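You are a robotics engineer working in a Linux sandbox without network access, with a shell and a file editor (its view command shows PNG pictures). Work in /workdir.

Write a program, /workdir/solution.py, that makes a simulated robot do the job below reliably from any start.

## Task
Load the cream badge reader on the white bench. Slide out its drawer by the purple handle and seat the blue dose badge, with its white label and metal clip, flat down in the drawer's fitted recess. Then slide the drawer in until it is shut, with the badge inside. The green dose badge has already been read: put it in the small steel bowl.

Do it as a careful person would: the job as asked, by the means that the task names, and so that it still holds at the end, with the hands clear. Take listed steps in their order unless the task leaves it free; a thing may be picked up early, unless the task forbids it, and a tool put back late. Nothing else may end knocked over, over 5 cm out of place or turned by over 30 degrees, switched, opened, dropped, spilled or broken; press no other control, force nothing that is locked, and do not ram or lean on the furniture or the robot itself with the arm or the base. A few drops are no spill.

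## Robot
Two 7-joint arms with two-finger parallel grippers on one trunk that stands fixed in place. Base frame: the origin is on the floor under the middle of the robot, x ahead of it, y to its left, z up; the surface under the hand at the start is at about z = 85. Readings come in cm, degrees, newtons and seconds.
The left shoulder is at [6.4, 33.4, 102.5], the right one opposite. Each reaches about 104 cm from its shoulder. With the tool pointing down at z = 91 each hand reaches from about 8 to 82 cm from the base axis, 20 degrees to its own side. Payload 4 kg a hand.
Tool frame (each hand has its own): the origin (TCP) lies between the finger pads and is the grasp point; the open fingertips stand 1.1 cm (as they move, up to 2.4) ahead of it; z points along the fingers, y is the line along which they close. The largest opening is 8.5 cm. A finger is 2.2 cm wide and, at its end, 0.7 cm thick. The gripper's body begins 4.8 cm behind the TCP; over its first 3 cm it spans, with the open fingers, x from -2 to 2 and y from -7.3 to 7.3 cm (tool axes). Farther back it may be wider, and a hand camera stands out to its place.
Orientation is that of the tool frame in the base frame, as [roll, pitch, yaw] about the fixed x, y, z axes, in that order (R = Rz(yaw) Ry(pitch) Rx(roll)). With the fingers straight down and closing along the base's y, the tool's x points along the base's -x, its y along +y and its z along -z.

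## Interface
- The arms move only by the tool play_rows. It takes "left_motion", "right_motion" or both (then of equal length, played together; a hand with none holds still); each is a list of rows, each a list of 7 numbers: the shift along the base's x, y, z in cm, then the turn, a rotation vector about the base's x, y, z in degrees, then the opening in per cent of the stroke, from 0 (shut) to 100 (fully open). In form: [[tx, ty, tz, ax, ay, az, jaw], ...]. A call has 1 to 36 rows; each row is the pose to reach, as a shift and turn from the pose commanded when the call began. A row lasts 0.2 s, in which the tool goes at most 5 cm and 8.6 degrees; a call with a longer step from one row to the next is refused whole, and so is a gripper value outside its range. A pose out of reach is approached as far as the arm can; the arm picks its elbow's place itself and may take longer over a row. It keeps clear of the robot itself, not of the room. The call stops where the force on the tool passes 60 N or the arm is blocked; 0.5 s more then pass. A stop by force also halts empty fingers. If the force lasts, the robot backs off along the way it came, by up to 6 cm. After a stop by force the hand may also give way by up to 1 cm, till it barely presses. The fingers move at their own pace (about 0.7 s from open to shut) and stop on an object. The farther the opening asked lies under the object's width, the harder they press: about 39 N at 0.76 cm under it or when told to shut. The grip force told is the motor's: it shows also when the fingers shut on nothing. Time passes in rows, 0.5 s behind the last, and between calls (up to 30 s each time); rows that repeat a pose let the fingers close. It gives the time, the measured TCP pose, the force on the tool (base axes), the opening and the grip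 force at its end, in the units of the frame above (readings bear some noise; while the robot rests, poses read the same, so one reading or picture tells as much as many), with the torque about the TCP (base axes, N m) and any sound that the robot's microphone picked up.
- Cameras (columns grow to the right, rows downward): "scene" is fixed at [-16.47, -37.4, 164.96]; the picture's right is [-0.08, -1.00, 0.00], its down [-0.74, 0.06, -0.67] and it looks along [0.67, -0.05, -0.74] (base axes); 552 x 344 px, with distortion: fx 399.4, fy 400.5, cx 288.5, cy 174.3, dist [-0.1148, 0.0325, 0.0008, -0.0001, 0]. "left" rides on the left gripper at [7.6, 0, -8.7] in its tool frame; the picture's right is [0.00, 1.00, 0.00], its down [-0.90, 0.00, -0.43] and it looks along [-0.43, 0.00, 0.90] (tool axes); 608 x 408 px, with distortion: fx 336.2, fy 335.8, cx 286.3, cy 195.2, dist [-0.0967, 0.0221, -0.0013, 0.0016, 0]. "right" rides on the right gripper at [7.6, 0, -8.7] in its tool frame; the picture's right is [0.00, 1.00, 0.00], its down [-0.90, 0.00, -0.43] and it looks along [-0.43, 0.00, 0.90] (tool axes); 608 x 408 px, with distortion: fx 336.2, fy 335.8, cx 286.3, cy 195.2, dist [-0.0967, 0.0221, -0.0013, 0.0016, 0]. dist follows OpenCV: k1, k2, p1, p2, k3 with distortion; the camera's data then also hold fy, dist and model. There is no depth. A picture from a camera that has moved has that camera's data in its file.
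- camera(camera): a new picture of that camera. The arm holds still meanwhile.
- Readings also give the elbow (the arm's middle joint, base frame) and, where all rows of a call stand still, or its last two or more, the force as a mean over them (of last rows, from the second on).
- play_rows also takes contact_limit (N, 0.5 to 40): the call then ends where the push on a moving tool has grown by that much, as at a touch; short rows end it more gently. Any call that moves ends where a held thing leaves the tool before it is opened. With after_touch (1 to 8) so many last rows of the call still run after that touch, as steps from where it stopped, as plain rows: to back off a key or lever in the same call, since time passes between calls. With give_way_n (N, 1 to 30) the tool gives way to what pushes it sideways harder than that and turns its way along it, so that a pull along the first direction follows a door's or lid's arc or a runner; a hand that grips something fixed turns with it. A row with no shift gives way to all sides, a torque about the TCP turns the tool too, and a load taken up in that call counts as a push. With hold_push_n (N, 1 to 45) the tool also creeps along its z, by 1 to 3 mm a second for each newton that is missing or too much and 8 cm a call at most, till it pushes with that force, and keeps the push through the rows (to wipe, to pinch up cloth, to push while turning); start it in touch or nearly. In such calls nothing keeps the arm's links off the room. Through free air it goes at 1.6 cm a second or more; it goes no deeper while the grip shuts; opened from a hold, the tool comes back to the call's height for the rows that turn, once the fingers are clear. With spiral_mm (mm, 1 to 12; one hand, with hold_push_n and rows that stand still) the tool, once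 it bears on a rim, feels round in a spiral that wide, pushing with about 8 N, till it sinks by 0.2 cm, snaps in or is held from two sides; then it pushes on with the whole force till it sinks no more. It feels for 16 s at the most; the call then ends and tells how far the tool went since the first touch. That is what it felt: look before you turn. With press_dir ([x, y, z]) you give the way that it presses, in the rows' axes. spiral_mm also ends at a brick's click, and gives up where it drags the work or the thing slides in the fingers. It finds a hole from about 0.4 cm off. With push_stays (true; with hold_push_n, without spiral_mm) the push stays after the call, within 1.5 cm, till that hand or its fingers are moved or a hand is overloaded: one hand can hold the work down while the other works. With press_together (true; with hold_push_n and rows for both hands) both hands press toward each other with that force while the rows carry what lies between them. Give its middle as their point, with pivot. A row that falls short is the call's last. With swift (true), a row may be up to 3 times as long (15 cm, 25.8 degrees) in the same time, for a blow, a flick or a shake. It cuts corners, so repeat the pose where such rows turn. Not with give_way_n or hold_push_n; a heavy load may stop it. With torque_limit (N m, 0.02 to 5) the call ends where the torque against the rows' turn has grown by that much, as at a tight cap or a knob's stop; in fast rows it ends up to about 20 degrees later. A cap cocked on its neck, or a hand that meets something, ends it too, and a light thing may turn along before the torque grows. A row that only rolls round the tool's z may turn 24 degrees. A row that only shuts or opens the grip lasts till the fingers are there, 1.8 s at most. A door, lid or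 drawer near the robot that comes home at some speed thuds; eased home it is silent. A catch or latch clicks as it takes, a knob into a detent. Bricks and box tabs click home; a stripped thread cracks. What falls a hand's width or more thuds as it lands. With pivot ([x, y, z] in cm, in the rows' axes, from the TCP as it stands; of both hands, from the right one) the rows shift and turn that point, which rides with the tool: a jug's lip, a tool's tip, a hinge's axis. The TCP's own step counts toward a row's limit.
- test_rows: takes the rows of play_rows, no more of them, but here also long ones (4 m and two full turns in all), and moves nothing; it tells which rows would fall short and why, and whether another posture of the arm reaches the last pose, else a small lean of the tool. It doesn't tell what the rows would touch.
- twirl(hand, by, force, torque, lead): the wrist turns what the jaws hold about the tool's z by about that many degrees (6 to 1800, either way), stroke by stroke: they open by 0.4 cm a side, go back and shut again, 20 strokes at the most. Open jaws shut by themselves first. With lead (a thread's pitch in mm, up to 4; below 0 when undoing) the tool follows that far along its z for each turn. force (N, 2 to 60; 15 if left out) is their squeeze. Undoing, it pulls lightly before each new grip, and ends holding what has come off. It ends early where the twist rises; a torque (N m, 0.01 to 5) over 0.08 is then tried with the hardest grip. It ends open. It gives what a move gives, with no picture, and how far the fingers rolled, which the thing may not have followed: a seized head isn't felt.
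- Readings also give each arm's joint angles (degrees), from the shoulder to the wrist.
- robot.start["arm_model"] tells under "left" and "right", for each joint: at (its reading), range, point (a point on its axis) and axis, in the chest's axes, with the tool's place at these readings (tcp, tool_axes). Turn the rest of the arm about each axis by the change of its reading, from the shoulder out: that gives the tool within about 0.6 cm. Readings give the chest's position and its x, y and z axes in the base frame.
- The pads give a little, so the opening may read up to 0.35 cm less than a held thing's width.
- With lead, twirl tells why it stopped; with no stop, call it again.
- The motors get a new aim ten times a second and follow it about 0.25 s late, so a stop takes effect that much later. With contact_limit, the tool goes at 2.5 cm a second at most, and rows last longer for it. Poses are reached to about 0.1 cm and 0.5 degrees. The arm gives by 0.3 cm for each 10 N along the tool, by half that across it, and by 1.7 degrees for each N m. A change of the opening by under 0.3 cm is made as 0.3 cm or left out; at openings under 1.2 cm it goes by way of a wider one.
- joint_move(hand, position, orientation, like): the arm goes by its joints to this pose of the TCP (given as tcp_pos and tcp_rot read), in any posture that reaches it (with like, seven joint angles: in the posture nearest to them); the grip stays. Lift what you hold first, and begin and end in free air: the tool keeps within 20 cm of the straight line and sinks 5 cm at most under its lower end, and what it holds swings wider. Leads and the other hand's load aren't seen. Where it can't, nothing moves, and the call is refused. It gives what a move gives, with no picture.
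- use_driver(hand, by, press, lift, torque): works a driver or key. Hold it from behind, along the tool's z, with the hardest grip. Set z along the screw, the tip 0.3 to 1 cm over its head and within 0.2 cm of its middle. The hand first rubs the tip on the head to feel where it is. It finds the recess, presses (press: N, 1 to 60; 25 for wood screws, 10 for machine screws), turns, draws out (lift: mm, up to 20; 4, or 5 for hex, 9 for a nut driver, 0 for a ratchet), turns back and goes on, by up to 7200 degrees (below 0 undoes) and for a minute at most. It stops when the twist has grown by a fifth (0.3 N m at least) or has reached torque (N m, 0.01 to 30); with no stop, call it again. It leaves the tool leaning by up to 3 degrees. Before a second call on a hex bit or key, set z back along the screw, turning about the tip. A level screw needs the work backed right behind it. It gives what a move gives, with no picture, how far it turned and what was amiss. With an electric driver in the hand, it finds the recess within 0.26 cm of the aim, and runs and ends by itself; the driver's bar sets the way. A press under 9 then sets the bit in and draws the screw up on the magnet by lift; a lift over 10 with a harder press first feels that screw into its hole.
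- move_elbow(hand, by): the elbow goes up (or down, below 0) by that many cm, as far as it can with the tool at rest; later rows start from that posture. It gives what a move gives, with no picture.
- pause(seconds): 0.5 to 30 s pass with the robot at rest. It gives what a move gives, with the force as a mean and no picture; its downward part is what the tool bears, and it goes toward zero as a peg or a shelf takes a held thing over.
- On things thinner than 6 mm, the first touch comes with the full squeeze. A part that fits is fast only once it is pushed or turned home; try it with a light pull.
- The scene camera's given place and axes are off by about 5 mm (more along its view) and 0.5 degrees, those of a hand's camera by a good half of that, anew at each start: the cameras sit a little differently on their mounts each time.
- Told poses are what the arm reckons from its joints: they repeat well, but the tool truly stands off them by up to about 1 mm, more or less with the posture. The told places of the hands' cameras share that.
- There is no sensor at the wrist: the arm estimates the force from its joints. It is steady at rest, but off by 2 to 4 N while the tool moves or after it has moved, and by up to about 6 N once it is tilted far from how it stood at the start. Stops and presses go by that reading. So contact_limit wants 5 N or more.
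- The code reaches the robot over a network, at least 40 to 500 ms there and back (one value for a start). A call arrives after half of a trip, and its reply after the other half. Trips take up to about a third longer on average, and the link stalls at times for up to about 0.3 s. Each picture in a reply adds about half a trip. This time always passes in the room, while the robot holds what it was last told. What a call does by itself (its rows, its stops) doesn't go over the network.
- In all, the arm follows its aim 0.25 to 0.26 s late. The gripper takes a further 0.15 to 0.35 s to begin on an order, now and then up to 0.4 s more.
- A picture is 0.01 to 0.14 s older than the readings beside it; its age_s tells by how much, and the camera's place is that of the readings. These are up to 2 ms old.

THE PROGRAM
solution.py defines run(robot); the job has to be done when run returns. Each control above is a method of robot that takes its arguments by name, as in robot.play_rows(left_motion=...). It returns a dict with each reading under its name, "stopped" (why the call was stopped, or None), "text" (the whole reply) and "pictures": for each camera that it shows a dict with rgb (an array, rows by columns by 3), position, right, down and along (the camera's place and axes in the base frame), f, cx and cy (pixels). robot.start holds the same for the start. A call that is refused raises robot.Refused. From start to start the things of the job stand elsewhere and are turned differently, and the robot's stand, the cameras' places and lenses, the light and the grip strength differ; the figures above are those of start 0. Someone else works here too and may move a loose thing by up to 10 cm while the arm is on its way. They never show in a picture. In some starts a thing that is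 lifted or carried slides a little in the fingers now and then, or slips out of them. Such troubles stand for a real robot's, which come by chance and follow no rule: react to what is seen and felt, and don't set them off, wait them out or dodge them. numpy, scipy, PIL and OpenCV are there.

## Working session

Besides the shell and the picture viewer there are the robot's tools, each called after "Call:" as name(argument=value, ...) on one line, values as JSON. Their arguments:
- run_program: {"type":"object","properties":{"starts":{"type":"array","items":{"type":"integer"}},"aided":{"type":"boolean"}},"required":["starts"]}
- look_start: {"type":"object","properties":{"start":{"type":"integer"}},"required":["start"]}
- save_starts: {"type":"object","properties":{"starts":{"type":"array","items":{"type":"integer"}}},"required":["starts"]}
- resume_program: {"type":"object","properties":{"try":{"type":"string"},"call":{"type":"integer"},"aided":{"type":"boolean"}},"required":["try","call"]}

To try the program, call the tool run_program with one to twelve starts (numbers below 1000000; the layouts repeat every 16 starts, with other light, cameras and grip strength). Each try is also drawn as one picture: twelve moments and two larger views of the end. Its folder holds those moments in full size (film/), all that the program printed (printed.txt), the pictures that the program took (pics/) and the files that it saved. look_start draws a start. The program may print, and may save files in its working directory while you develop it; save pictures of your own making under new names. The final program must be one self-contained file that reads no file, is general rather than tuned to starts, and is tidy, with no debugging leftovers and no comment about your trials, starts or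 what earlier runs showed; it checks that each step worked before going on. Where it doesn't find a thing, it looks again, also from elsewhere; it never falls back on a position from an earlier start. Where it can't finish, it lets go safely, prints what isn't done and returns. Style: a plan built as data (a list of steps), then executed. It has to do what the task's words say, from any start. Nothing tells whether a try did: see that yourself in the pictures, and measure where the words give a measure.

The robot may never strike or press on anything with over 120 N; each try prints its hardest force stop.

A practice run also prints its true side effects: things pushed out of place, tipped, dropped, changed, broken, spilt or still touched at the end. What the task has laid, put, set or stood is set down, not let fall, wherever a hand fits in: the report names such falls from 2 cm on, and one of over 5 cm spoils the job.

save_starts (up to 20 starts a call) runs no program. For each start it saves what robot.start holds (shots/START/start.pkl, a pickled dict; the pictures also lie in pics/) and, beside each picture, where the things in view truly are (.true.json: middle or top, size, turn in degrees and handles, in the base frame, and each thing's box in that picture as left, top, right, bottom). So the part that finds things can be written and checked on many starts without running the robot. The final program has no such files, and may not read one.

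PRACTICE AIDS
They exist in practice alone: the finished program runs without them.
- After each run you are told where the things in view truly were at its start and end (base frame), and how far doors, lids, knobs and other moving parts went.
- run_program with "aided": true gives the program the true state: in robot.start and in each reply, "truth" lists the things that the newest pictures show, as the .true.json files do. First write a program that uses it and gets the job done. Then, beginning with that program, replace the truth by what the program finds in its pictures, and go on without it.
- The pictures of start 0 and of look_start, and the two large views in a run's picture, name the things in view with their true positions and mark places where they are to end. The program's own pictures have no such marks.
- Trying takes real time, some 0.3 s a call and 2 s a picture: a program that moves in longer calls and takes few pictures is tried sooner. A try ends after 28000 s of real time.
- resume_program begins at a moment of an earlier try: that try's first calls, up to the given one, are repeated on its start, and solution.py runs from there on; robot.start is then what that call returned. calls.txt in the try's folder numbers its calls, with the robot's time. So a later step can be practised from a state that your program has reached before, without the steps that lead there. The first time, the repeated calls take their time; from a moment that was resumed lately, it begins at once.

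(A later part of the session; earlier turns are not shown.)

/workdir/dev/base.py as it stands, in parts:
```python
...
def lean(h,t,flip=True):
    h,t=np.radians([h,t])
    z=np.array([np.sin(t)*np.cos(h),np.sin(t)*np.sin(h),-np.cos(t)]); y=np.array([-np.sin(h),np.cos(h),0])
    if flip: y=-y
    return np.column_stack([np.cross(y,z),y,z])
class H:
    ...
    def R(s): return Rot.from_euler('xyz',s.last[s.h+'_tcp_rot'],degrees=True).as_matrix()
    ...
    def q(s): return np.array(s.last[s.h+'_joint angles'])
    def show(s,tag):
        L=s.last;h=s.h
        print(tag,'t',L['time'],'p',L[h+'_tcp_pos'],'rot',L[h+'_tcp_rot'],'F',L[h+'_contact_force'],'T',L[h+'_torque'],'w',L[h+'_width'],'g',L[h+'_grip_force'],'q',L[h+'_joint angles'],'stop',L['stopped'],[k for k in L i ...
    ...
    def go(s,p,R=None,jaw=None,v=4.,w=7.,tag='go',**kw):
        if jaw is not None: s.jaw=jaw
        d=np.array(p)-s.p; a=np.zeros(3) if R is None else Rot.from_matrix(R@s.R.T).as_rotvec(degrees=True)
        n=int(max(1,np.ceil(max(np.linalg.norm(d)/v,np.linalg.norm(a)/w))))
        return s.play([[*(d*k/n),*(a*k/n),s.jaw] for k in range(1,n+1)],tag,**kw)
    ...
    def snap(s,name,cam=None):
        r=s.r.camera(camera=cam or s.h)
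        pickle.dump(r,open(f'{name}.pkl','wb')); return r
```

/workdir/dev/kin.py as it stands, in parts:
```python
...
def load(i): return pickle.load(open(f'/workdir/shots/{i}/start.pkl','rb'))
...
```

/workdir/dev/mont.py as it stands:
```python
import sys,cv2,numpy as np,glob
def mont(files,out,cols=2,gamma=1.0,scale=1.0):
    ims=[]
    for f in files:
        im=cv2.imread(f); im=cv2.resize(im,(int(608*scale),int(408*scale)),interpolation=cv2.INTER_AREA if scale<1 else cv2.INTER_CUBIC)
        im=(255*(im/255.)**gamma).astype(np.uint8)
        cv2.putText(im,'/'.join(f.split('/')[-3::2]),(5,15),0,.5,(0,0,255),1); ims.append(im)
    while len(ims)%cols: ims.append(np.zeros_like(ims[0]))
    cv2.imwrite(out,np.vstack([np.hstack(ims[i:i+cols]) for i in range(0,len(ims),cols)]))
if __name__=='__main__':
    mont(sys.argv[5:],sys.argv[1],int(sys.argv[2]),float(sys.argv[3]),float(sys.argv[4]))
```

View /workdir/view/a.png

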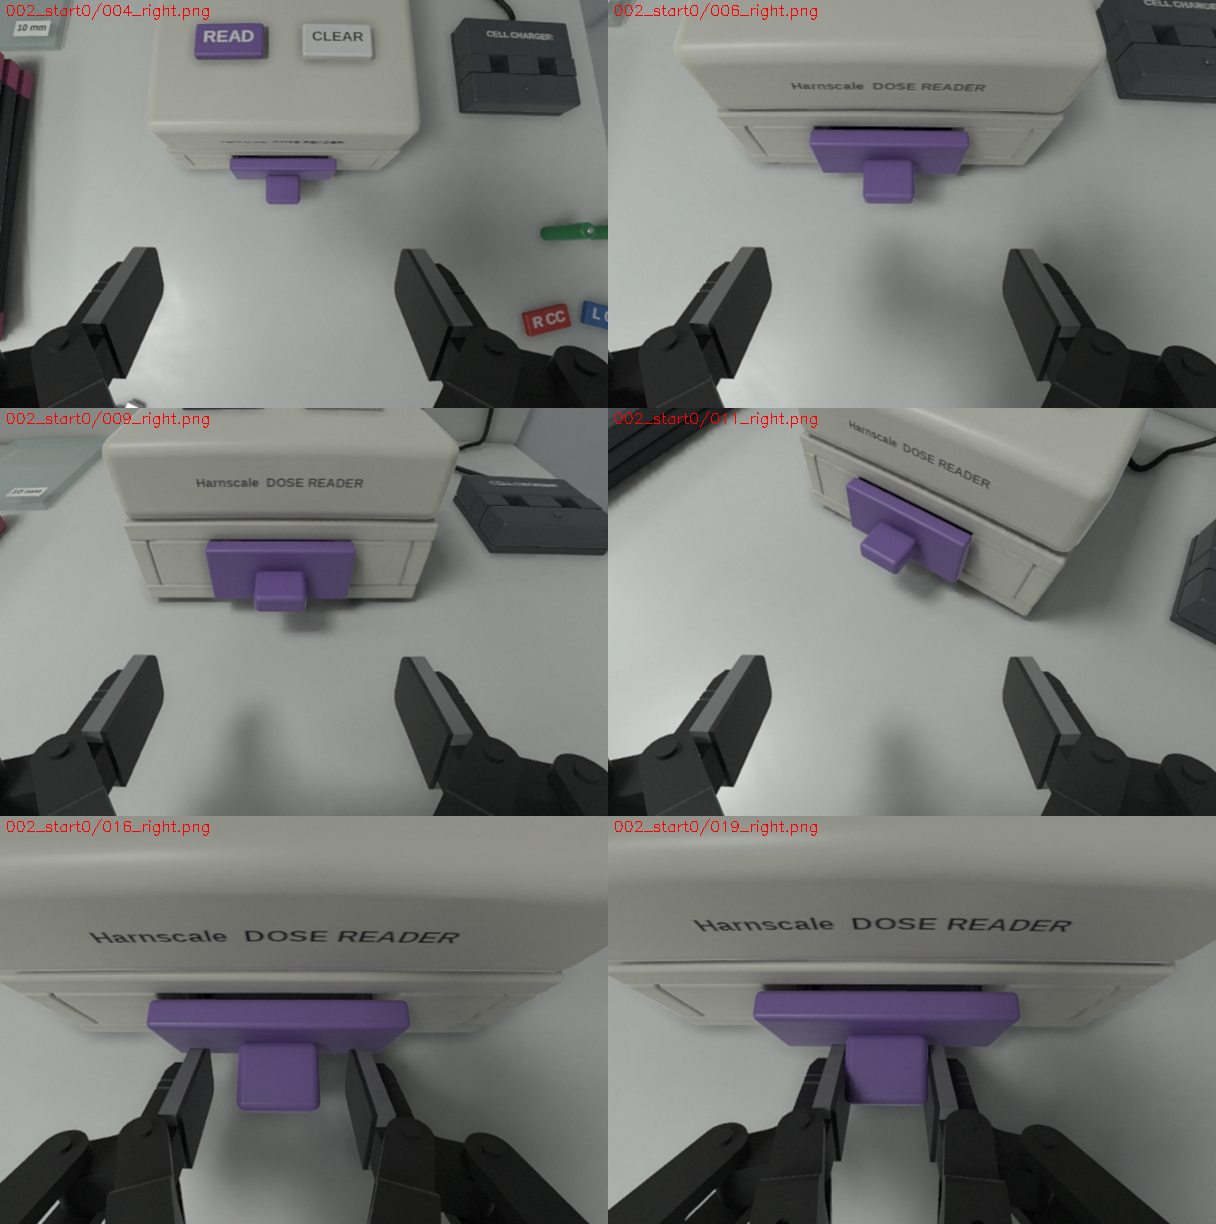

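View /workdir/view/b.png

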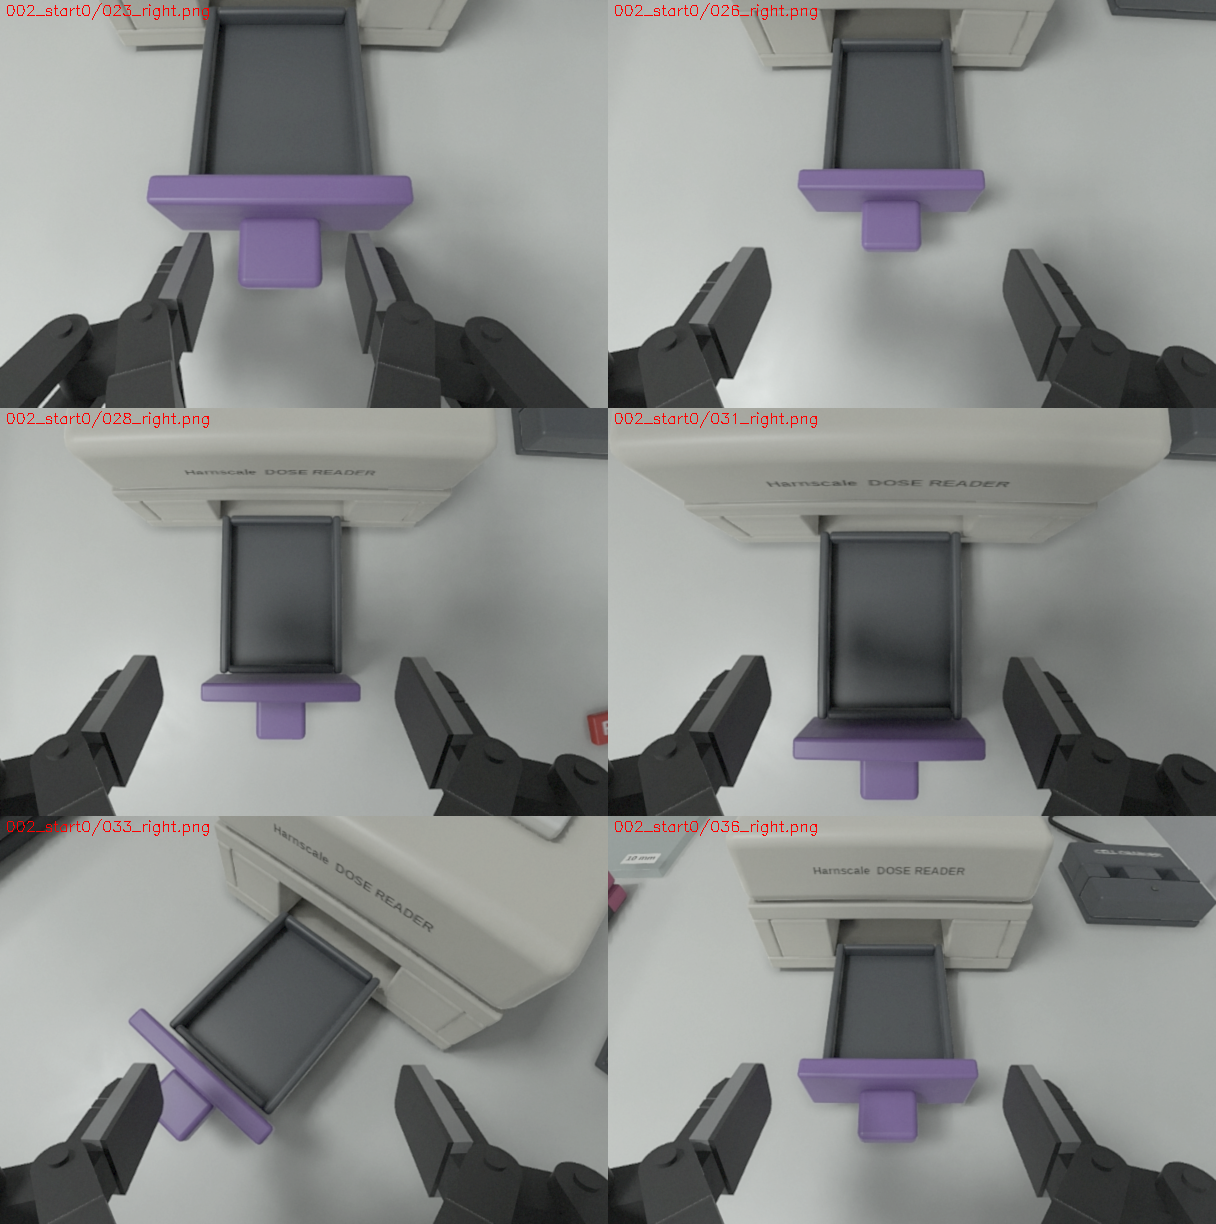

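```bash
cd /workdir; cat > dev/cam.py <<'EOF'
import numpy as np, cv2, json
class Cam:
    def __init__(s,p):
        s.pos=np.array(p['position'],float); R=np.array([p['right'],p['down'],p['along']],float)
        u,_,vt=np.linalg.svd(R); s.R=u@vt
        s.K=np.array([[p['f'],0,p['cx']],[0,p.get('fy',p['f']),p['cy']],[0,0,1.]]); s.D=np.array(p['dist'],float); s.rgb=p.get('rgb')
    def proj(s,P):
        X=(np.atleast_2d(P)-s.pos)@s.R.T
        return cv2.projectPoints(X.astype(float),np.zeros(3),np.zeros(3),s.K,s.D)[0][:,0]
    def rays(s,uv):
        x=cv2.undistortPoints(np.array(uv,float).reshape(-1,1,2),s.K,s.D)[:,0]
        return np.c_[x,np.ones(len(x))]@s.R
    def on(s,uv,z):
        d=s.rays(uv); return s.pos+d*((z-s.pos[2])/d[:,2])[:,None]
def loadcam(f):
    p=json.load(open(f[:-4]+'.json')); p['rgb']=cv2.imread(f)[:,:,::-1].copy(); return Cam(p)
def tri(obs):
    A=np.zeros((3,3));b=np.zeros(3)
    for c,uv in obs:
        d=c.rays([uv])[0]; d/=np.linalg.norm(d); M=np.eye(3)-np.outer(d,d); A+=M;b+=M@c.pos
    return np.linalg.solve(A,b)
EOF
cat > dev/m1.py <<'EOF'
import sys; sys.path.insert(0,'/workdir/dev')
from cam import *
P='/workdir/runs/002_start0/pics/'
a=np.radians(137.5); u=np.array([np.cos(a),np.sin(a),0]); v=np.cross([0,0,1],u)
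def box(o,u0,u1,w,z0,z1):
    c=[o+u*x+v*y+[0,0,z] for x in(u0,u1) for y in(-w/2,w/2) for z in(z0,z1)]
    E=[(0,1),(2,3),(4,5),(6,7),(0,2),(1,3),(4,6),(5,7),(0,4),(1,5),(2,6),(3,7)]
    return [np.linspace(c[i],c[j],10) for i,j in E]
ims=[]
for n,s in (('009',0),('011',0),('016',0),('031',9.6),('033',9.6),('036',9.6)):
    c=loadcam(P+n+'_right.png'); o=np.array([47.7,-83.4,0])+u*s
    im=cv2.resize((255*(c.rgb[:,:,::-1]/255.)**.6).astype(np.uint8),None,fx=2,fy=2,interpolation=cv2.INTER_CUBIC)
    L=box(o,-1.3,1.3,2.8,87.8,89.4)+box(o,-2.3,-1.3,8.4,86.4,90.6)
    if s: L+=box(o,-7.35-4.2,-7.35+4.2,6.0,87.5,88.2)
    L+=box(o-u*s,-13.6-11,-13.6+11,18,85,96)
    for l in L: cv2.polylines(im,[((c.proj(l)*2+.5)*16).astype(np.int32)],False,(0,255,255),1,cv2.LINE_AA,4)
    m=c.proj(o+[0,0,88]-u*(4 if s else 0))[0]*2; x,y=int(m[0]),int(np.clip(m[1],240,816-240))
    ims.append(im[y-240:y+240,x-300:x+300])
cv2.imwrite('/workdir/view/a.png',np.vstack([np.hstack(ims[i:i+2]) for i in(0,2,4)]))
EOF
python3 dev/m1.py
```

```text
(no output)
```

View /workdir/view/a.png

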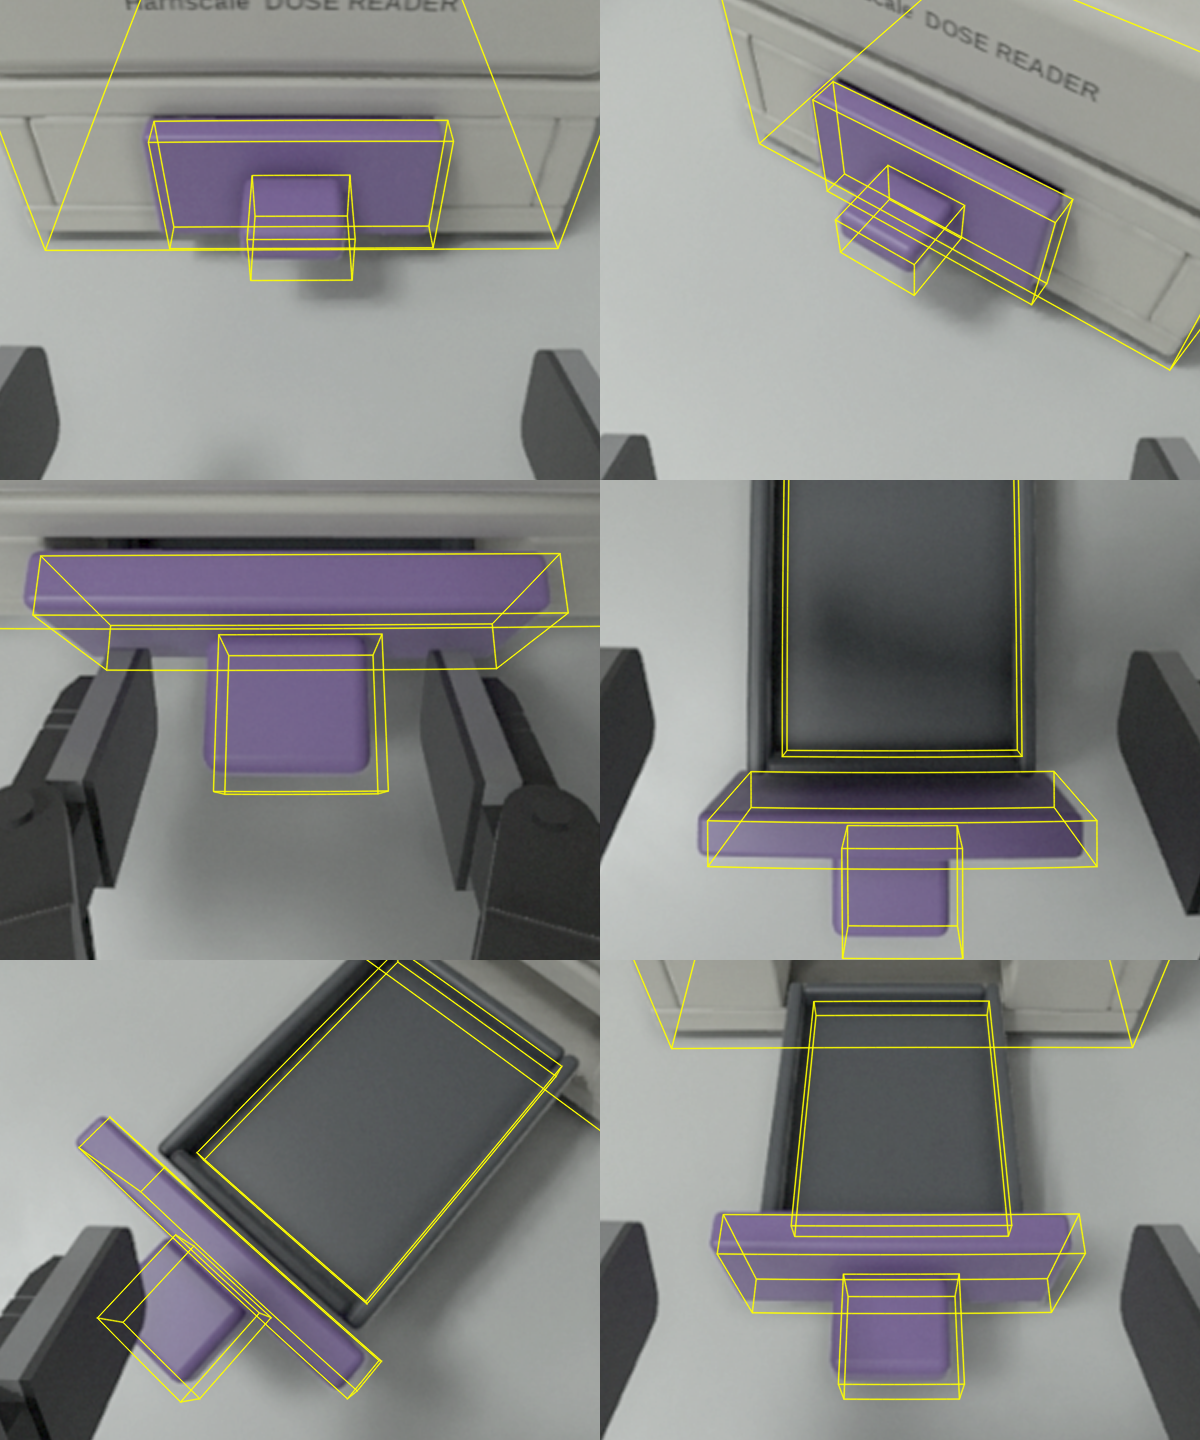

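```bash
cd /workdir; cat > dev/ex2.py <<'EOF'
def run(robot):
    T={t['name']:t for t in robot.start['truth']}
    a=H(robot,'right')
    b=T['blue dose badge']; g=T['green dose badge']; w=np.array(T['steel gallipot']['centre'])
    r=robot.test_rows(right_motion=[[10,0,0,0,0,0,100],[70,0,0,0,0,0,100],[0,0,0,0,0,-90,100],[0,30,0,0,0,0,100]]); print({k:v for k,v in r.items()})
    r=robot.test_rows(right_motion=[[0,0,0,0,0,90,100],[0,0,0,0,0,180,100],[0,0,0,0,0,270,100],[0,0,0,0,0,360,100]]); print({k:v for k,v in r.items()})
    r=robot.test_rows(right_motion=[[5,43,5,0,0,0,100]]); print({k:v for k,v in r.items()})
    a.go(a.p,lean(-90,0)); 
    c=np.array(b['centre']); h=b['yaw']+90
    a.go(c+Z*14,lean(h,25)); a.snap('b0')
    a.go(c+Z*6,lean(h,25)); a.snap('b1')
    a.go(c+Z*3.5,lean(h,25),jaw=65); a.snap('b2')
    a.go(c+Z*6,lean(h+60,55),jaw=100); a.snap('b3')
    a.go(c+Z*14,lean(h,25))
    c=np.array(g['centre']); h=g['yaw']+90
    a.go(c+Z*6,lean(h,25)); a.snap('g1')
    a.go(c+Z*14,lean(h,25))
    a.go(w+Z*16,lean(-60,25)); a.snap('w0')
    a.go(w+Z*8,lean(-60,25)); a.snap('w1')
    a.go(w+Z*6,lean(-60,0)); a.snap('w2')
    a.go(w+Z*6+np.array([-3,5,0]),lean(-60,-15)); a.snap('w2b')
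    a.go(w+Z*12,lean(-60,0))
    a.go(w+Z*6+np.array([4,7,0]),lean(-120,60)); a.snap('w3')
    a.go(w+Z*14,lean(-60,25))
    P=np.array([36,-72,85.])
    for jaw,t in((42,0),(42,30),(42,45),(65,45),(100,30)):
        a.go(P+Z*8,lean(-60,t),jaw=jaw)
        a.go(P+Z*3.5,lean(-60,t)); a.snap(f'f{jaw}_{t}')
        a.go(P+Z*1,lean(-60,t),v=0.15,contact_limit=6,tag=f'touch {jaw} {t}')
        a.last=robot.pause(seconds=0.5); a.show('  rest')
    a.go(P+Z*12,lean(-60,0),jaw=0)
    a.go(w+Z*12,lean(-60,0),jaw=0)
    a.go(w+Z*2,lean(-60,0),jaw=0)
    a.go(w-Z*1,lean(-60,0),v=0.15,contact_limit=6,tag='bowl floor');a.last=robot.pause(seconds=0.5); a.show('  rest')
    a.go(w+Z*14,lean(-60,0),jaw=0)
EOF
cat dev/base.py dev/ex2.py > solution.py
```

```text
(no output)
```

Call:
run_program(starts=[0], aided=true)

```text
start 0: the program ran to its end; ended at 91 s after 59 calls; force stops 0; side effects: none; picture: runs/003_start0/film.png
truly, at the start (base frame, cm): badge reader drawer middle [51.2, -86.6, 88.0], slid to 0.0 (shut 0.0, open 10.0); blue dose badge middle [41.4, -58.5, 85.4], turned -154.0 degrees; badge reader bay top [53.1, -88.4, 87.5], turned -132.0 degrees; green dose badge middle [38.6, -48.5, 85.4], turned -167.0 degrees; steel gallipot middle [27.3, -57.2, 87.2], turned 27.0 degrees; third plate cassette middle [71.7, -56.6, 88.7], turned -128.0 degrees; second plate cassette middle [71.7, -56.6, 87.2], turned -130.0 degrees; first plate cassette middle [71.7, -56.6, 85.7], turned -132.0 degrees; gauge zero key middle [74.8, -36.9, 87.4], slid to -0.0 (shut 0.0, open 0.3); badge read key middle [56.4, -86.7, 96.4], slid to -0.0 (shut 0.0, open 0.3)
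truly, at the end (base frame, cm): badge reader drawer middle [51.2, -86.6, 88.0], slid to 0.0 (shut 0.0, open 10.0); blue dose badge middle [41.4, -58.5, 85.4], turned -154.0 degrees; green dose badge middle [38.6, -48.5, 85.4], turned -167.0 degrees; steel gallipot middle [27.3, -57.2, 87.2], turned 27.0 degrees; badge read key middle [56.4, -86.7, 96.4], slid to -0.0 (shut 0.0, open 0.3); badge clear key middle [51.7, -91.8, 96.4], slid to -0.0 (shut 0.0, open 0.3); rechargeable cell middle [28.0, -99.9, 87.5], turned -42.0 degrees; badge drawer middle [33.1, -82.3, 64.5], slid to 0.0 (shut 0.0, open 54.0)
truly, parts that move: badge reader drawer slides from 0 (shut) to 100 (open) mm: 0 at the start, 0 to 0 on the way, 0 at the end; gauge zero key slides from 0 (shut) to 3 (open) mm: -0 at the start, -0 to -0 on the way, -0 at the end; badge read key slides from 0 (shut) to 3 (open) mm: -0 at the start, -0 to -0 on the way, -0 at the end; badge clear key slides from 0 (shut) to 3 (open) mm: -0 at the start, -0 to -0 on the way, -0 at the end; badge drawer slides from 0 (shut) to 540 (open) mm: 0 at the start, 0 to 0 on the way, 0 at the end; gauge power key slides from 0 (shut) to 3 (open) mm: -0 at the start, -0 to -0 on the way, -0 at the end
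4] stop None ["right joints allow a turn about the tool's z of"] []
go t 73.2 p [35.93, -72.05, 88.57] rot [179.7, -30.1, -60.0] F [0.5, 0.1, 0.0] T [-0.05, 0.11, -0.08] w 8.5 g 0.0 q [83.4, -38.3, 115.3, 124.5, 90.5, 40.3, -90.0] stop None ["right joints allow a turn about the tool's z of"] []
touch 100 30 t 77.8 p [36.07, -72.02, 86.48] rot [-180.0, -29.7, -60.2] F [0.7, 1.2, 0.4] T [-0.25, 0.22, 0.3] w 8.5 g 0.2 q [85.1, -41.3, 117.3, 125.3, 95.8, 40.9, -94.5] stop stopped in row 16 (right hand): the force on the tool changed by as much as was asked; the commanded pose now lies on the row's line, as far along as the tool got ["right joints allow a turn about the tool's z of", 'stopped in row 16 (right hand)'] []
  rest t 79.1 p [36.07, -72.03, 86.48] rot [-180.0, -29.7, -60.2] F [0.5, 1.1, 0.2] T [-0.23, 0.2, 0.31] w 8.5 g 0.0 q [85.1, -41.3, 117.3, 125.3, 95.8, 40.9, -94.5] stop None ['left_mean force', 'right_mean force'] []
go t 81.3 p [35.99, -72.01, 96.99] rot [-179.7, -0.3, -59.8] F [0.8, 0.9, 0.4] T [-0.02, 0.19, 0.05] w 0.0 g 31.4 q [86.6, -48.5, 102.6, 85.2, 47.3, 83.4, -44.4] stop None ["right joints allow a turn about the tool's z of"] []
go t 83.3 p [27.24, -57.14, 99.16] rot [180.0, 0.2, -59.9] F [1.0, -0.9, -0.4] T [0.26, 0.02, -0.02] w 0.0 g 31.4 q [64.1, -34.0, 82.4, 112.8, 34.9, 75.4, -53.1] stop None ["right joints allow a turn about the tool's z of"] []
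go t 84.8 p [27.28, -57.13, 89.22] rot [180.0, 0.2, -59.9] F [0.3, -0.5, -0.5] T [0.08, -0.18, 0.04] w 0.0 g 31.8 q [73.7, -39.5, 97.4, 123.6, 46.3, 60.4, -61.6] stop None ["right joints allow a turn about the tool's z of"] []
bowl floor t 88.0 p [27.35, -57.29, 87.78] rot [-179.9, 0.0, -59.9] F [0.3, -0.9, 0.9] T [0.12, -0.05, 0.17] w 0.0 g 29.4 q [75.3, -40.5, 100.0, 124.8, 48.8, 58.1, -63.1] stop stopped in row 12 (right hand): the force on the tool changed by as much as was asked; the commanded pose now lies on the row's line, as far along as the tool got ["right joints allow a turn about the tool's z of", 'stopped in row 12 (right hand)'] []
  rest t 89.3 p [27.35, -57.29, 87.78] rot [-179.9, 0.0, -59.9] F [0.3, -0.8, 0.8] T [0.1, -0.05, 0.17] w 0.0 g 31.2 q [75.2, -40.5, 100.0, 124.8, 48.8, 58.1, -63.1] stop None ['left_mean force', 'right_mean force'] []
go t 91.1 p [27.31, -57.17, 101.21] rot [179.8, -0.2, -60.4] F [1.0, 0.5, -0.9] T [-0.01, 0.27, 0.08] w 0.0 g 31.0 q [62.5, -32.5, 80.3, 110.2, 33.0, 78.1, -52.0] stop None ["right joints allow a turn about the tool's z of"] []
```

```bash
cd /workdir; head -3 runs/003_start0/printed.txt | cut -c1-2500; grep -E "^touch|rest" runs/003_start0/printed.txt | cut -c1-130; ls runs/003_start0/pics/*png; python3 dev/mont.py view/a.png 2 0.8 1 $(ls runs/003_start0/pics/*_right.png | sed -n '3,6p;8,11p')
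```

```text
{'stopped': None, 'text': 'right hand would fall short: row 2, 3, 4 (row 2: joint 6 at its end (1 is at the shoulder); short by 45.1 cm and 0.0 degrees; another posture of the arm reaches the last pose)', 'right hand would fall short': 'row 2, 3, 4 (row 2: joint 6 at its end (1 is at the shoulder); short by 45.1 cm and 0.0 degrees; another posture of the arm reaches the last pose)', 'truth': [{'name': 'badge reader drawer', 'centre': [51.2, -86.6, 88.0], 'handles': [[47.7, -83.4, 88.6]], 'moves': 'slides', 'axis': [-0.74, 0.68, 0.0], 'now': 0.0, 'shut_open': [0.0, 10.0]}, {'name': 'blue dose badge', 'centre': [41.4, -58.5, 85.4], 'size': [3.6, 6.6, 0.9], 'yaw': -154.0, 'tilt': 0, 'foot_top_z': [85.0, 85.9]}, {'name': 'badge reader bay', 'top': [53.1, -88.4, 87.5], 'size': [6.0, 8.4], 'yaw': -132.0}, {'name': 'green dose badge', 'centre': [38.6, -48.5, 85.4], 'size': [3.6, 6.6, 0.9], 'yaw': -167.0, 'tilt': 0, 'foot_top_z': [85.0, 85.9]}, {'name': 'steel gallipot', 'centre': [27.3, -57.2, 87.2], 'size': [7.4, 7.4, 4.4], 'yaw': 27.0, 'tilt': 0, 'foot_top_z': [85.0, 89.4]}, {'name': 'third plate cassette', 'centre': [71.7, -56.6, 88.7], 'size': [19.5, 26.8, 1.5], 'yaw': -128.0, 'tilt': 0, 'foot_top_z': [88.0, 89.5]}, {'name': 'second plate cassette', 'centre': [71.7, -56.6, 87.2], 'size': [19.5, 26.8, 1.5], 'yaw': -130.0, 'tilt': 0, 'foot_top_z': [86.5, 88.0]}, {'name': 'first plate cassette', 'centre': [71.7, -56.6, 85.7], 'size': [19.5, 26.8, 1.5], 'yaw': -132.0, 'tilt': 0, 'foot_top_z': [85.0, 86.5]}, {'name': 'gauge zero key', 'centre': [74.8, -36.9, 87.4], 'handles': [[74.8, -36.9, 87.6]], 'moves': 'slides', 'axis': [0.0, 0.0, -1.0], 'now': -0.0, 'shut_open': [0.0, 0.3]}, {'name': 'badge read key', 'centre': [56.4, -86.7, 96.4], 'handles': [[56.4, -86.7, 96.7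]], 'moves': 'slides', 'axis': [0.0, 0.0, -1.0], 'now': -0.0, 'shut_open': [0.0, 0.3]}], 'pictures': {}}
{'stopped': None, 'text': 'every row is in reach', 'every row is in reach': '', 'truth': [{'name': 'badge reader drawer', 'centre': [51.2, -86.6, 88.0], 'handles': [[47.7, -83.4, 88.6]], 'moves': 'slides', 'axis': [-0.74, 0.68, 0.0], 'now': 0.0, 'shut_open': [0.0, 10.0]}, {'name': 'blue dose badge', 'centre': [41.4, -58.5, 85.4], 'size': [3.6, 6.6, 0.9], 'yaw': -154.0, 'tilt': 0, 'foot_top_z': [85.0, 85.9]}, {'name': 'badge reader bay', 'top': [53.1, -88.4, 87.5], 'size': [6.0, 8.4], 'yaw': -132.0}, {'name': 'green dose badge', 'centre': [38.6, -48.5, 85.4], 'size': [3.6, 6.6, 0.9], 'yaw': -167.0, 'tilt': 0, 'foot_top_z': [85.0, 85.9]}, {'name': 'steel gallipot', 'centre': [27.3, -57.2, 87.2], 'size': [7.4, 7.4, 4.4], 'yaw': 27.0, 'tilt': 0, 'foot_top_z': [85.0, 89.4]}, {'name': 'third plate cassette', 'centre': [71.7, -56.6, 88.7], 'size': [19.5, 26.8, 1.5], 'yaw': -128.0, 'tilt': 0, 'foot_top_z': [88.0, 89.5]}, {'name': 'second plate cassette', 'centre': [71.7, -56.6, 87.2], 'size': [19.5, 26.8, 1.5], 'yaw': -130.0, 'tilt': 0, 'foot_top_z': [86.5, 88.0]}, {'name': 'first plate cassette', 'centre': [71.7, -56.6, 85.7], 'size': [19.5, 26.8, 1.5], 'yaw': -132.0, 'tilt': 0, 'foot_top_z': [85.0, 86.5]}, {'name': 'gauge zero key', 'centre': [74.8, -36.9, 87.4], 'handles': [[74.8, -36.9, 87.6]], 'moves': 'slides', 'axis': [0.0, 0.0, -1.0], 'now': -0.0, 'shut_open': [0.0, 0.3]}, {'name': 'badge read key', 'centre': [56.4, -86.7, 96.4], 'handles': [[56.4, -86.7, 96.7]], 'moves': 'slides', 'axis': [0.0, 0.0, -1.0], 'now': -0.0, 'shut_open': [0.0, 0.3]}], 'pictures': {}}
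{'stopped': None, 'text': 'right hand would fall short: row 1 (row 1: the arm would meet the other arm; short by 10.7 cm and 0.0 degrees; no clear posture reaches the last pose from here; it does with the tool turned by [21.0, 21.0, 0.0] degrees about the base axes)', 'right hand would fall short': 'row 1 (row 1: the arm would meet the other arm; short by 10.7 cm and 0.0 degrees; no clear posture reaches the last pose from here; it does with the tool turned by [21.0, 21.0, 0.0] degrees about the base axes)', 'truth': [{'name': 'badge reader drawer', 'centre': [51.2, -86.6, 88.0], 'handles': [[47.7, -83.4, 88.6]], 'moves': 'slides', 'axis': [-0.74, 0.68, 0.0], 'now': 0.0, 'shut_open': [0.0, 10.0]}, {'name': 'blue dose badge', 'centre': [41.4, -58.5, 85.4], 'size': [3.6, 6.6, 0.9], 'yaw': -154.0, 'tilt': 0, 'foot_top_z': [85.0, 85.9]}, {'name': 'badge reader bay', 'top': [53.1, -88.4, 87.5], 'size': [6.0, 8.4], 'yaw': -132.0}, {'name': 'green dose badge', 'centre': [38.6, -48.5, 85.4], 'size': [3.6, 6.6, 0.9], 'yaw': -167.0, 'tilt': 0, 'foot_top_z': [85.0, 85.9]}, {'name': 'steel gallipot', 'centre': [27.3, -57.2, 87.2], 'size': [7.4, 7.4, 4.4], 'yaw': 27.0, 'tilt': 0, 'foot_top_z': [85.0, 89.4]}, {'name': 'third plate cassette', 'centre': [71.7, -56.6, 88.7], 'size': [19.5, 26.8, 1.5], 'yaw': -128.0, 'tilt': 0, 'foot_top_z': [88.0, 89.5]}, {'name': 'second plate cassette', 'centre': [71.7, -56.6, 87.2], 'size': [19.5, 26.8, 1.5], 'yaw': -130.0, 'tilt': 0, 'foot_top_z': [86.5, 88.0]}, {'name': 'first plate cassette', 'centre': [71.7, -56.6, 85.7], 'size': [19.5, 26.8, 1.5], 'yaw': -132.0, 'tilt': 0, 'foot_top_z': [85.0, 86.5]}, {'name': 'gauge zero key', 'centre': [74.8, -36.9, 87.4], 'handles': [[74.8, -36.9, 87.6]], 'moves': 'slides', 'axis': [0.0, 0.0, -1.0], 'now': -0.0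, 'shut_open': [0.0, 0.3]}, {'name': 'badge read key', 'centre': [56.4, -86.7, 96.4], 'handles': [[56.4, -86.7, 96.7]], 'moves': 'slides', 'axis': [0.0, 0.0, -1.0], 'now': -0.0, 'shut_open': [0.0, 0.3]}], 'pictures': {}}
touch 42 0 t 45.1 p [36.01, -72.08, 87.33] rot [-179.9, -0.2, -60.0] F [0.3, 0.9, 0.5] T [0.07, -0.03, -0.08] w 3.55 g 0.1 q [88.3
  rest t 46.4 p [36.0, -72.09, 87.33] rot [-179.9, -0.2, -60.0] F [0.0, 0.5, 0.2] T [0.09, -0.07, -0.07] w 3.55 g 0.0 q [88.2, -54
touch 42 30 t 52.9 p [36.05, -72.03, 87.57] rot [-179.9, -29.8, -60.0] F [-0.2, -0.9, 0.4] T [0.1, 0.02, 0.46] w 3.55 g 0.0 q [83.
  rest t 54.2 p [36.05, -72.05, 87.57] rot [-179.8, -29.9, -60.0] F [-0.3, -0.8, 0.6] T [0.1, 0.02, 0.46] w 3.55 g 0.0 q [83.9, -3
touch 42 45 t 60.6 p [36.06, -71.98, 87.41] rot [179.5, -45.3, -59.4] F [-0.5, -1.2, 1.4] T [0.04, 0.23, 0.36] w 3.55 g 0.1 q [86.
  rest t 61.9 p [35.98, -71.96, 87.41] rot [179.8, -45.1, -59.6] F [0.0, -1.5, 0.3] T [0.13, 0.19, 0.33] w 3.55 g 0.2 q [86.5, -46
touch 65 45 t 68.1 p [35.92, -72.01, 87.17] rot [-180.0, -45.3, -59.7] F [-1.4, -0.7, 0.4] T [-0.08, -0.27, 0.4] w 5.58 g 0.1 q [8
  rest t 69.4 p [35.95, -72.02, 87.18] rot [-179.6, -44.9, -60.0] F [-1.5, -0.6, 0.8] T [-0.01, -0.23, 0.45] w 5.58 g 0.0 q [85.9,
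touch 100 30 t 77.8 p [36.07, -72.02, 86.48] rot [-180.0, -29.7, -60.2] F [0.7, 1.2, 0.4] T [-0.25, 0.22, 0.3] w 8.5 g 0.2 q [85.1
  rest t 79.1 p [36.07, -72.03, 86.48] rot [-180.0, -29.7, -60.2] F [0.5, 1.1, 0.2] T [-0.23, 0.2, 0.31] w 8.5 g 0.0 q [85.1, -41.
  rest t 89.3 p [27.35, -57.29, 87.78] rot [-179.9, 0.0, -59.9] F [0.3, -0.8, 0.8] T [0.1, -0.05, 0.17] w 0.0 g 31.2 q [75.2, -40.
runs/003_start0/pics/000_left.png
runs/003_start0/pics/000_right.png
runs/003_start0/pics/000_scene.png
runs/003_start0/pics/007_right.png
runs/003_start0/pics/009_right.png
runs/003_start0/pics/011_right.png
runs/003_start0/pics/014_right.png
runs/003_start0/pics/018_right.png
runs/003_start0/pics/021_right.png
runs/003_start0/pics/024_right.png
runs/003_start0/pics/026_right.png
runs/003_start0/pics/028_right.png
runs/003_start0/pics/032_right.png
runs/003_start0/pics/037_right.png
runs/003_start0/pics/043_right.png
runs/003_start0/pics/049_right.png
runs/003_start0/pics/055_right.png
runs/003_start0/pics/062_right.png
```

View /workdir/view/a.png

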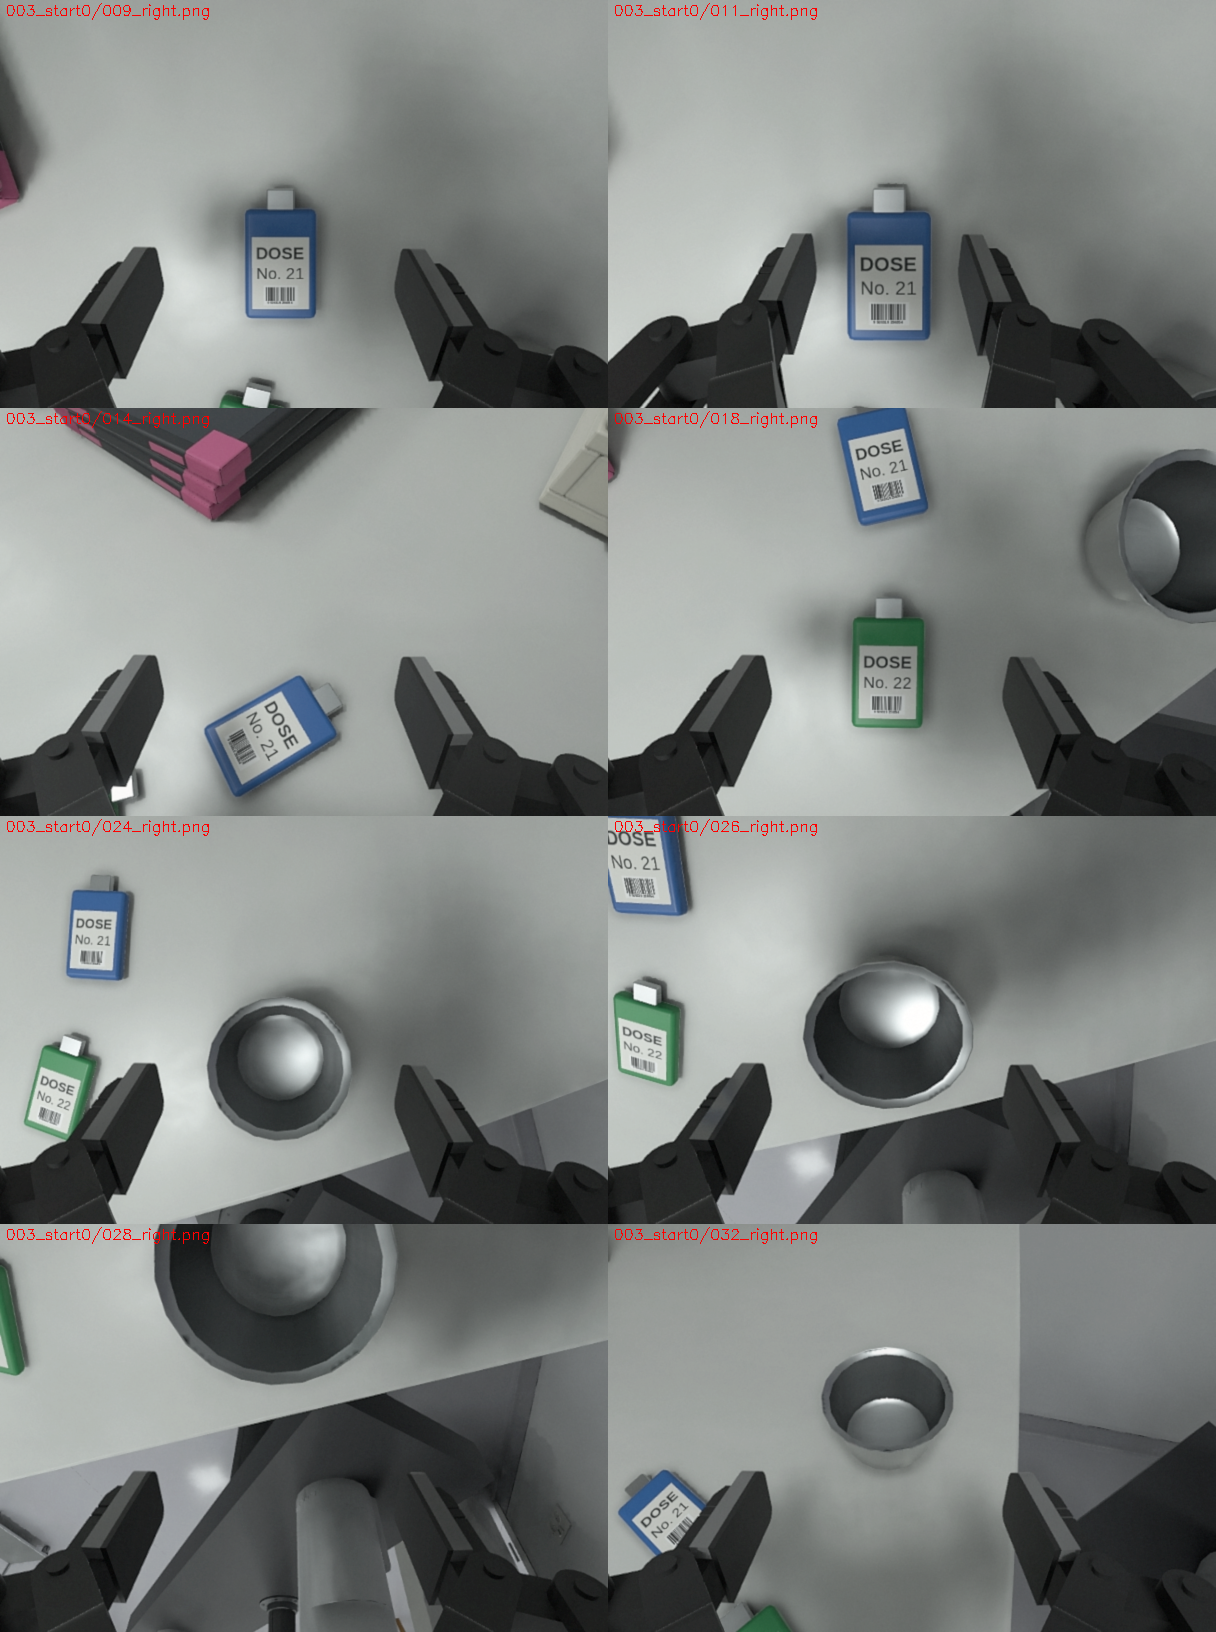

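```bash
cd /workdir; cat > dev/m2.py <<'EOF'
import sys,pickle; sys.path.insert(0,'/workdir/dev')
from cam import *
P='/workdir/runs/003_start0/pics/'
c=loadcam(P+'011_right.png')
im=c.rgb.astype(float)
def d(a,b,z): q=c.on([a,b],z); return np.linalg.norm(q[0]-q[1])
b=im[...,2]-im[...,0]
m=b>25; ys,xs=np.nonzero(m); print(xs.min(),xs.max(),ys.min(),ys.max())
x0,x1,y0,y1=xs.min()-.5,xs.max()+.5,ys.min()-.5,ys.max()+.5
print('w',d((x0,280),(x1,280),85.8),'l',d((280,y0),(280,y1),85.8),'clip',d((280,186),(280,y0),85.7),d((266,200),(297,200),85.7),'label',d((280,y0),(280,245),85.9),d((280,y1),(280,330),85.9),d((247,280),(315,280),85.9))
print(c.on([(280,y0),(280,y1)],85.8).mean(0))
c=loadcam(P+'024_right.png')
print('rim',d((208,252),(351,252),89.35),'inner',d((217,252),(342,252),89.35),'floor',d((238,242),(323,242),85.35))
# fingertip crops
ims=[]
for i in range(16):
    s=pickle.load(open(f'/workdir/shots/{i}/start.pkl','rb'))
    ims.append(np.hstack([np.hstack([s['pictures'][h]['rgb'][225:305,110:180],s['pictures'][h]['rgb'][225:305,380:450]]) for h in('left','right')]))
m=np.vstack([np.hstack(ims[i:i+2]) for i in range(0,16,2)])
cv2.imwrite('/workdir/view/a.png',cv2.resize((255*(m[:,:,::-1]/255.)**.7).astype(np.uint8),None,fx=2,fy=2))
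EOF
python3 dev/m2.py
```

```text
239 322 211 340
w 3.585886184332843 l 5.639555218686135 clip 1.0445111118169745 1.3201927643643523 label 1.4567280860952032 0.46756904522186604 2.8808395068869515
[ 41.4860508  -58.06681069  85.8       ]
rim 7.25587804131091 inner 6.335963643064763 floor 5.311846935967477
```

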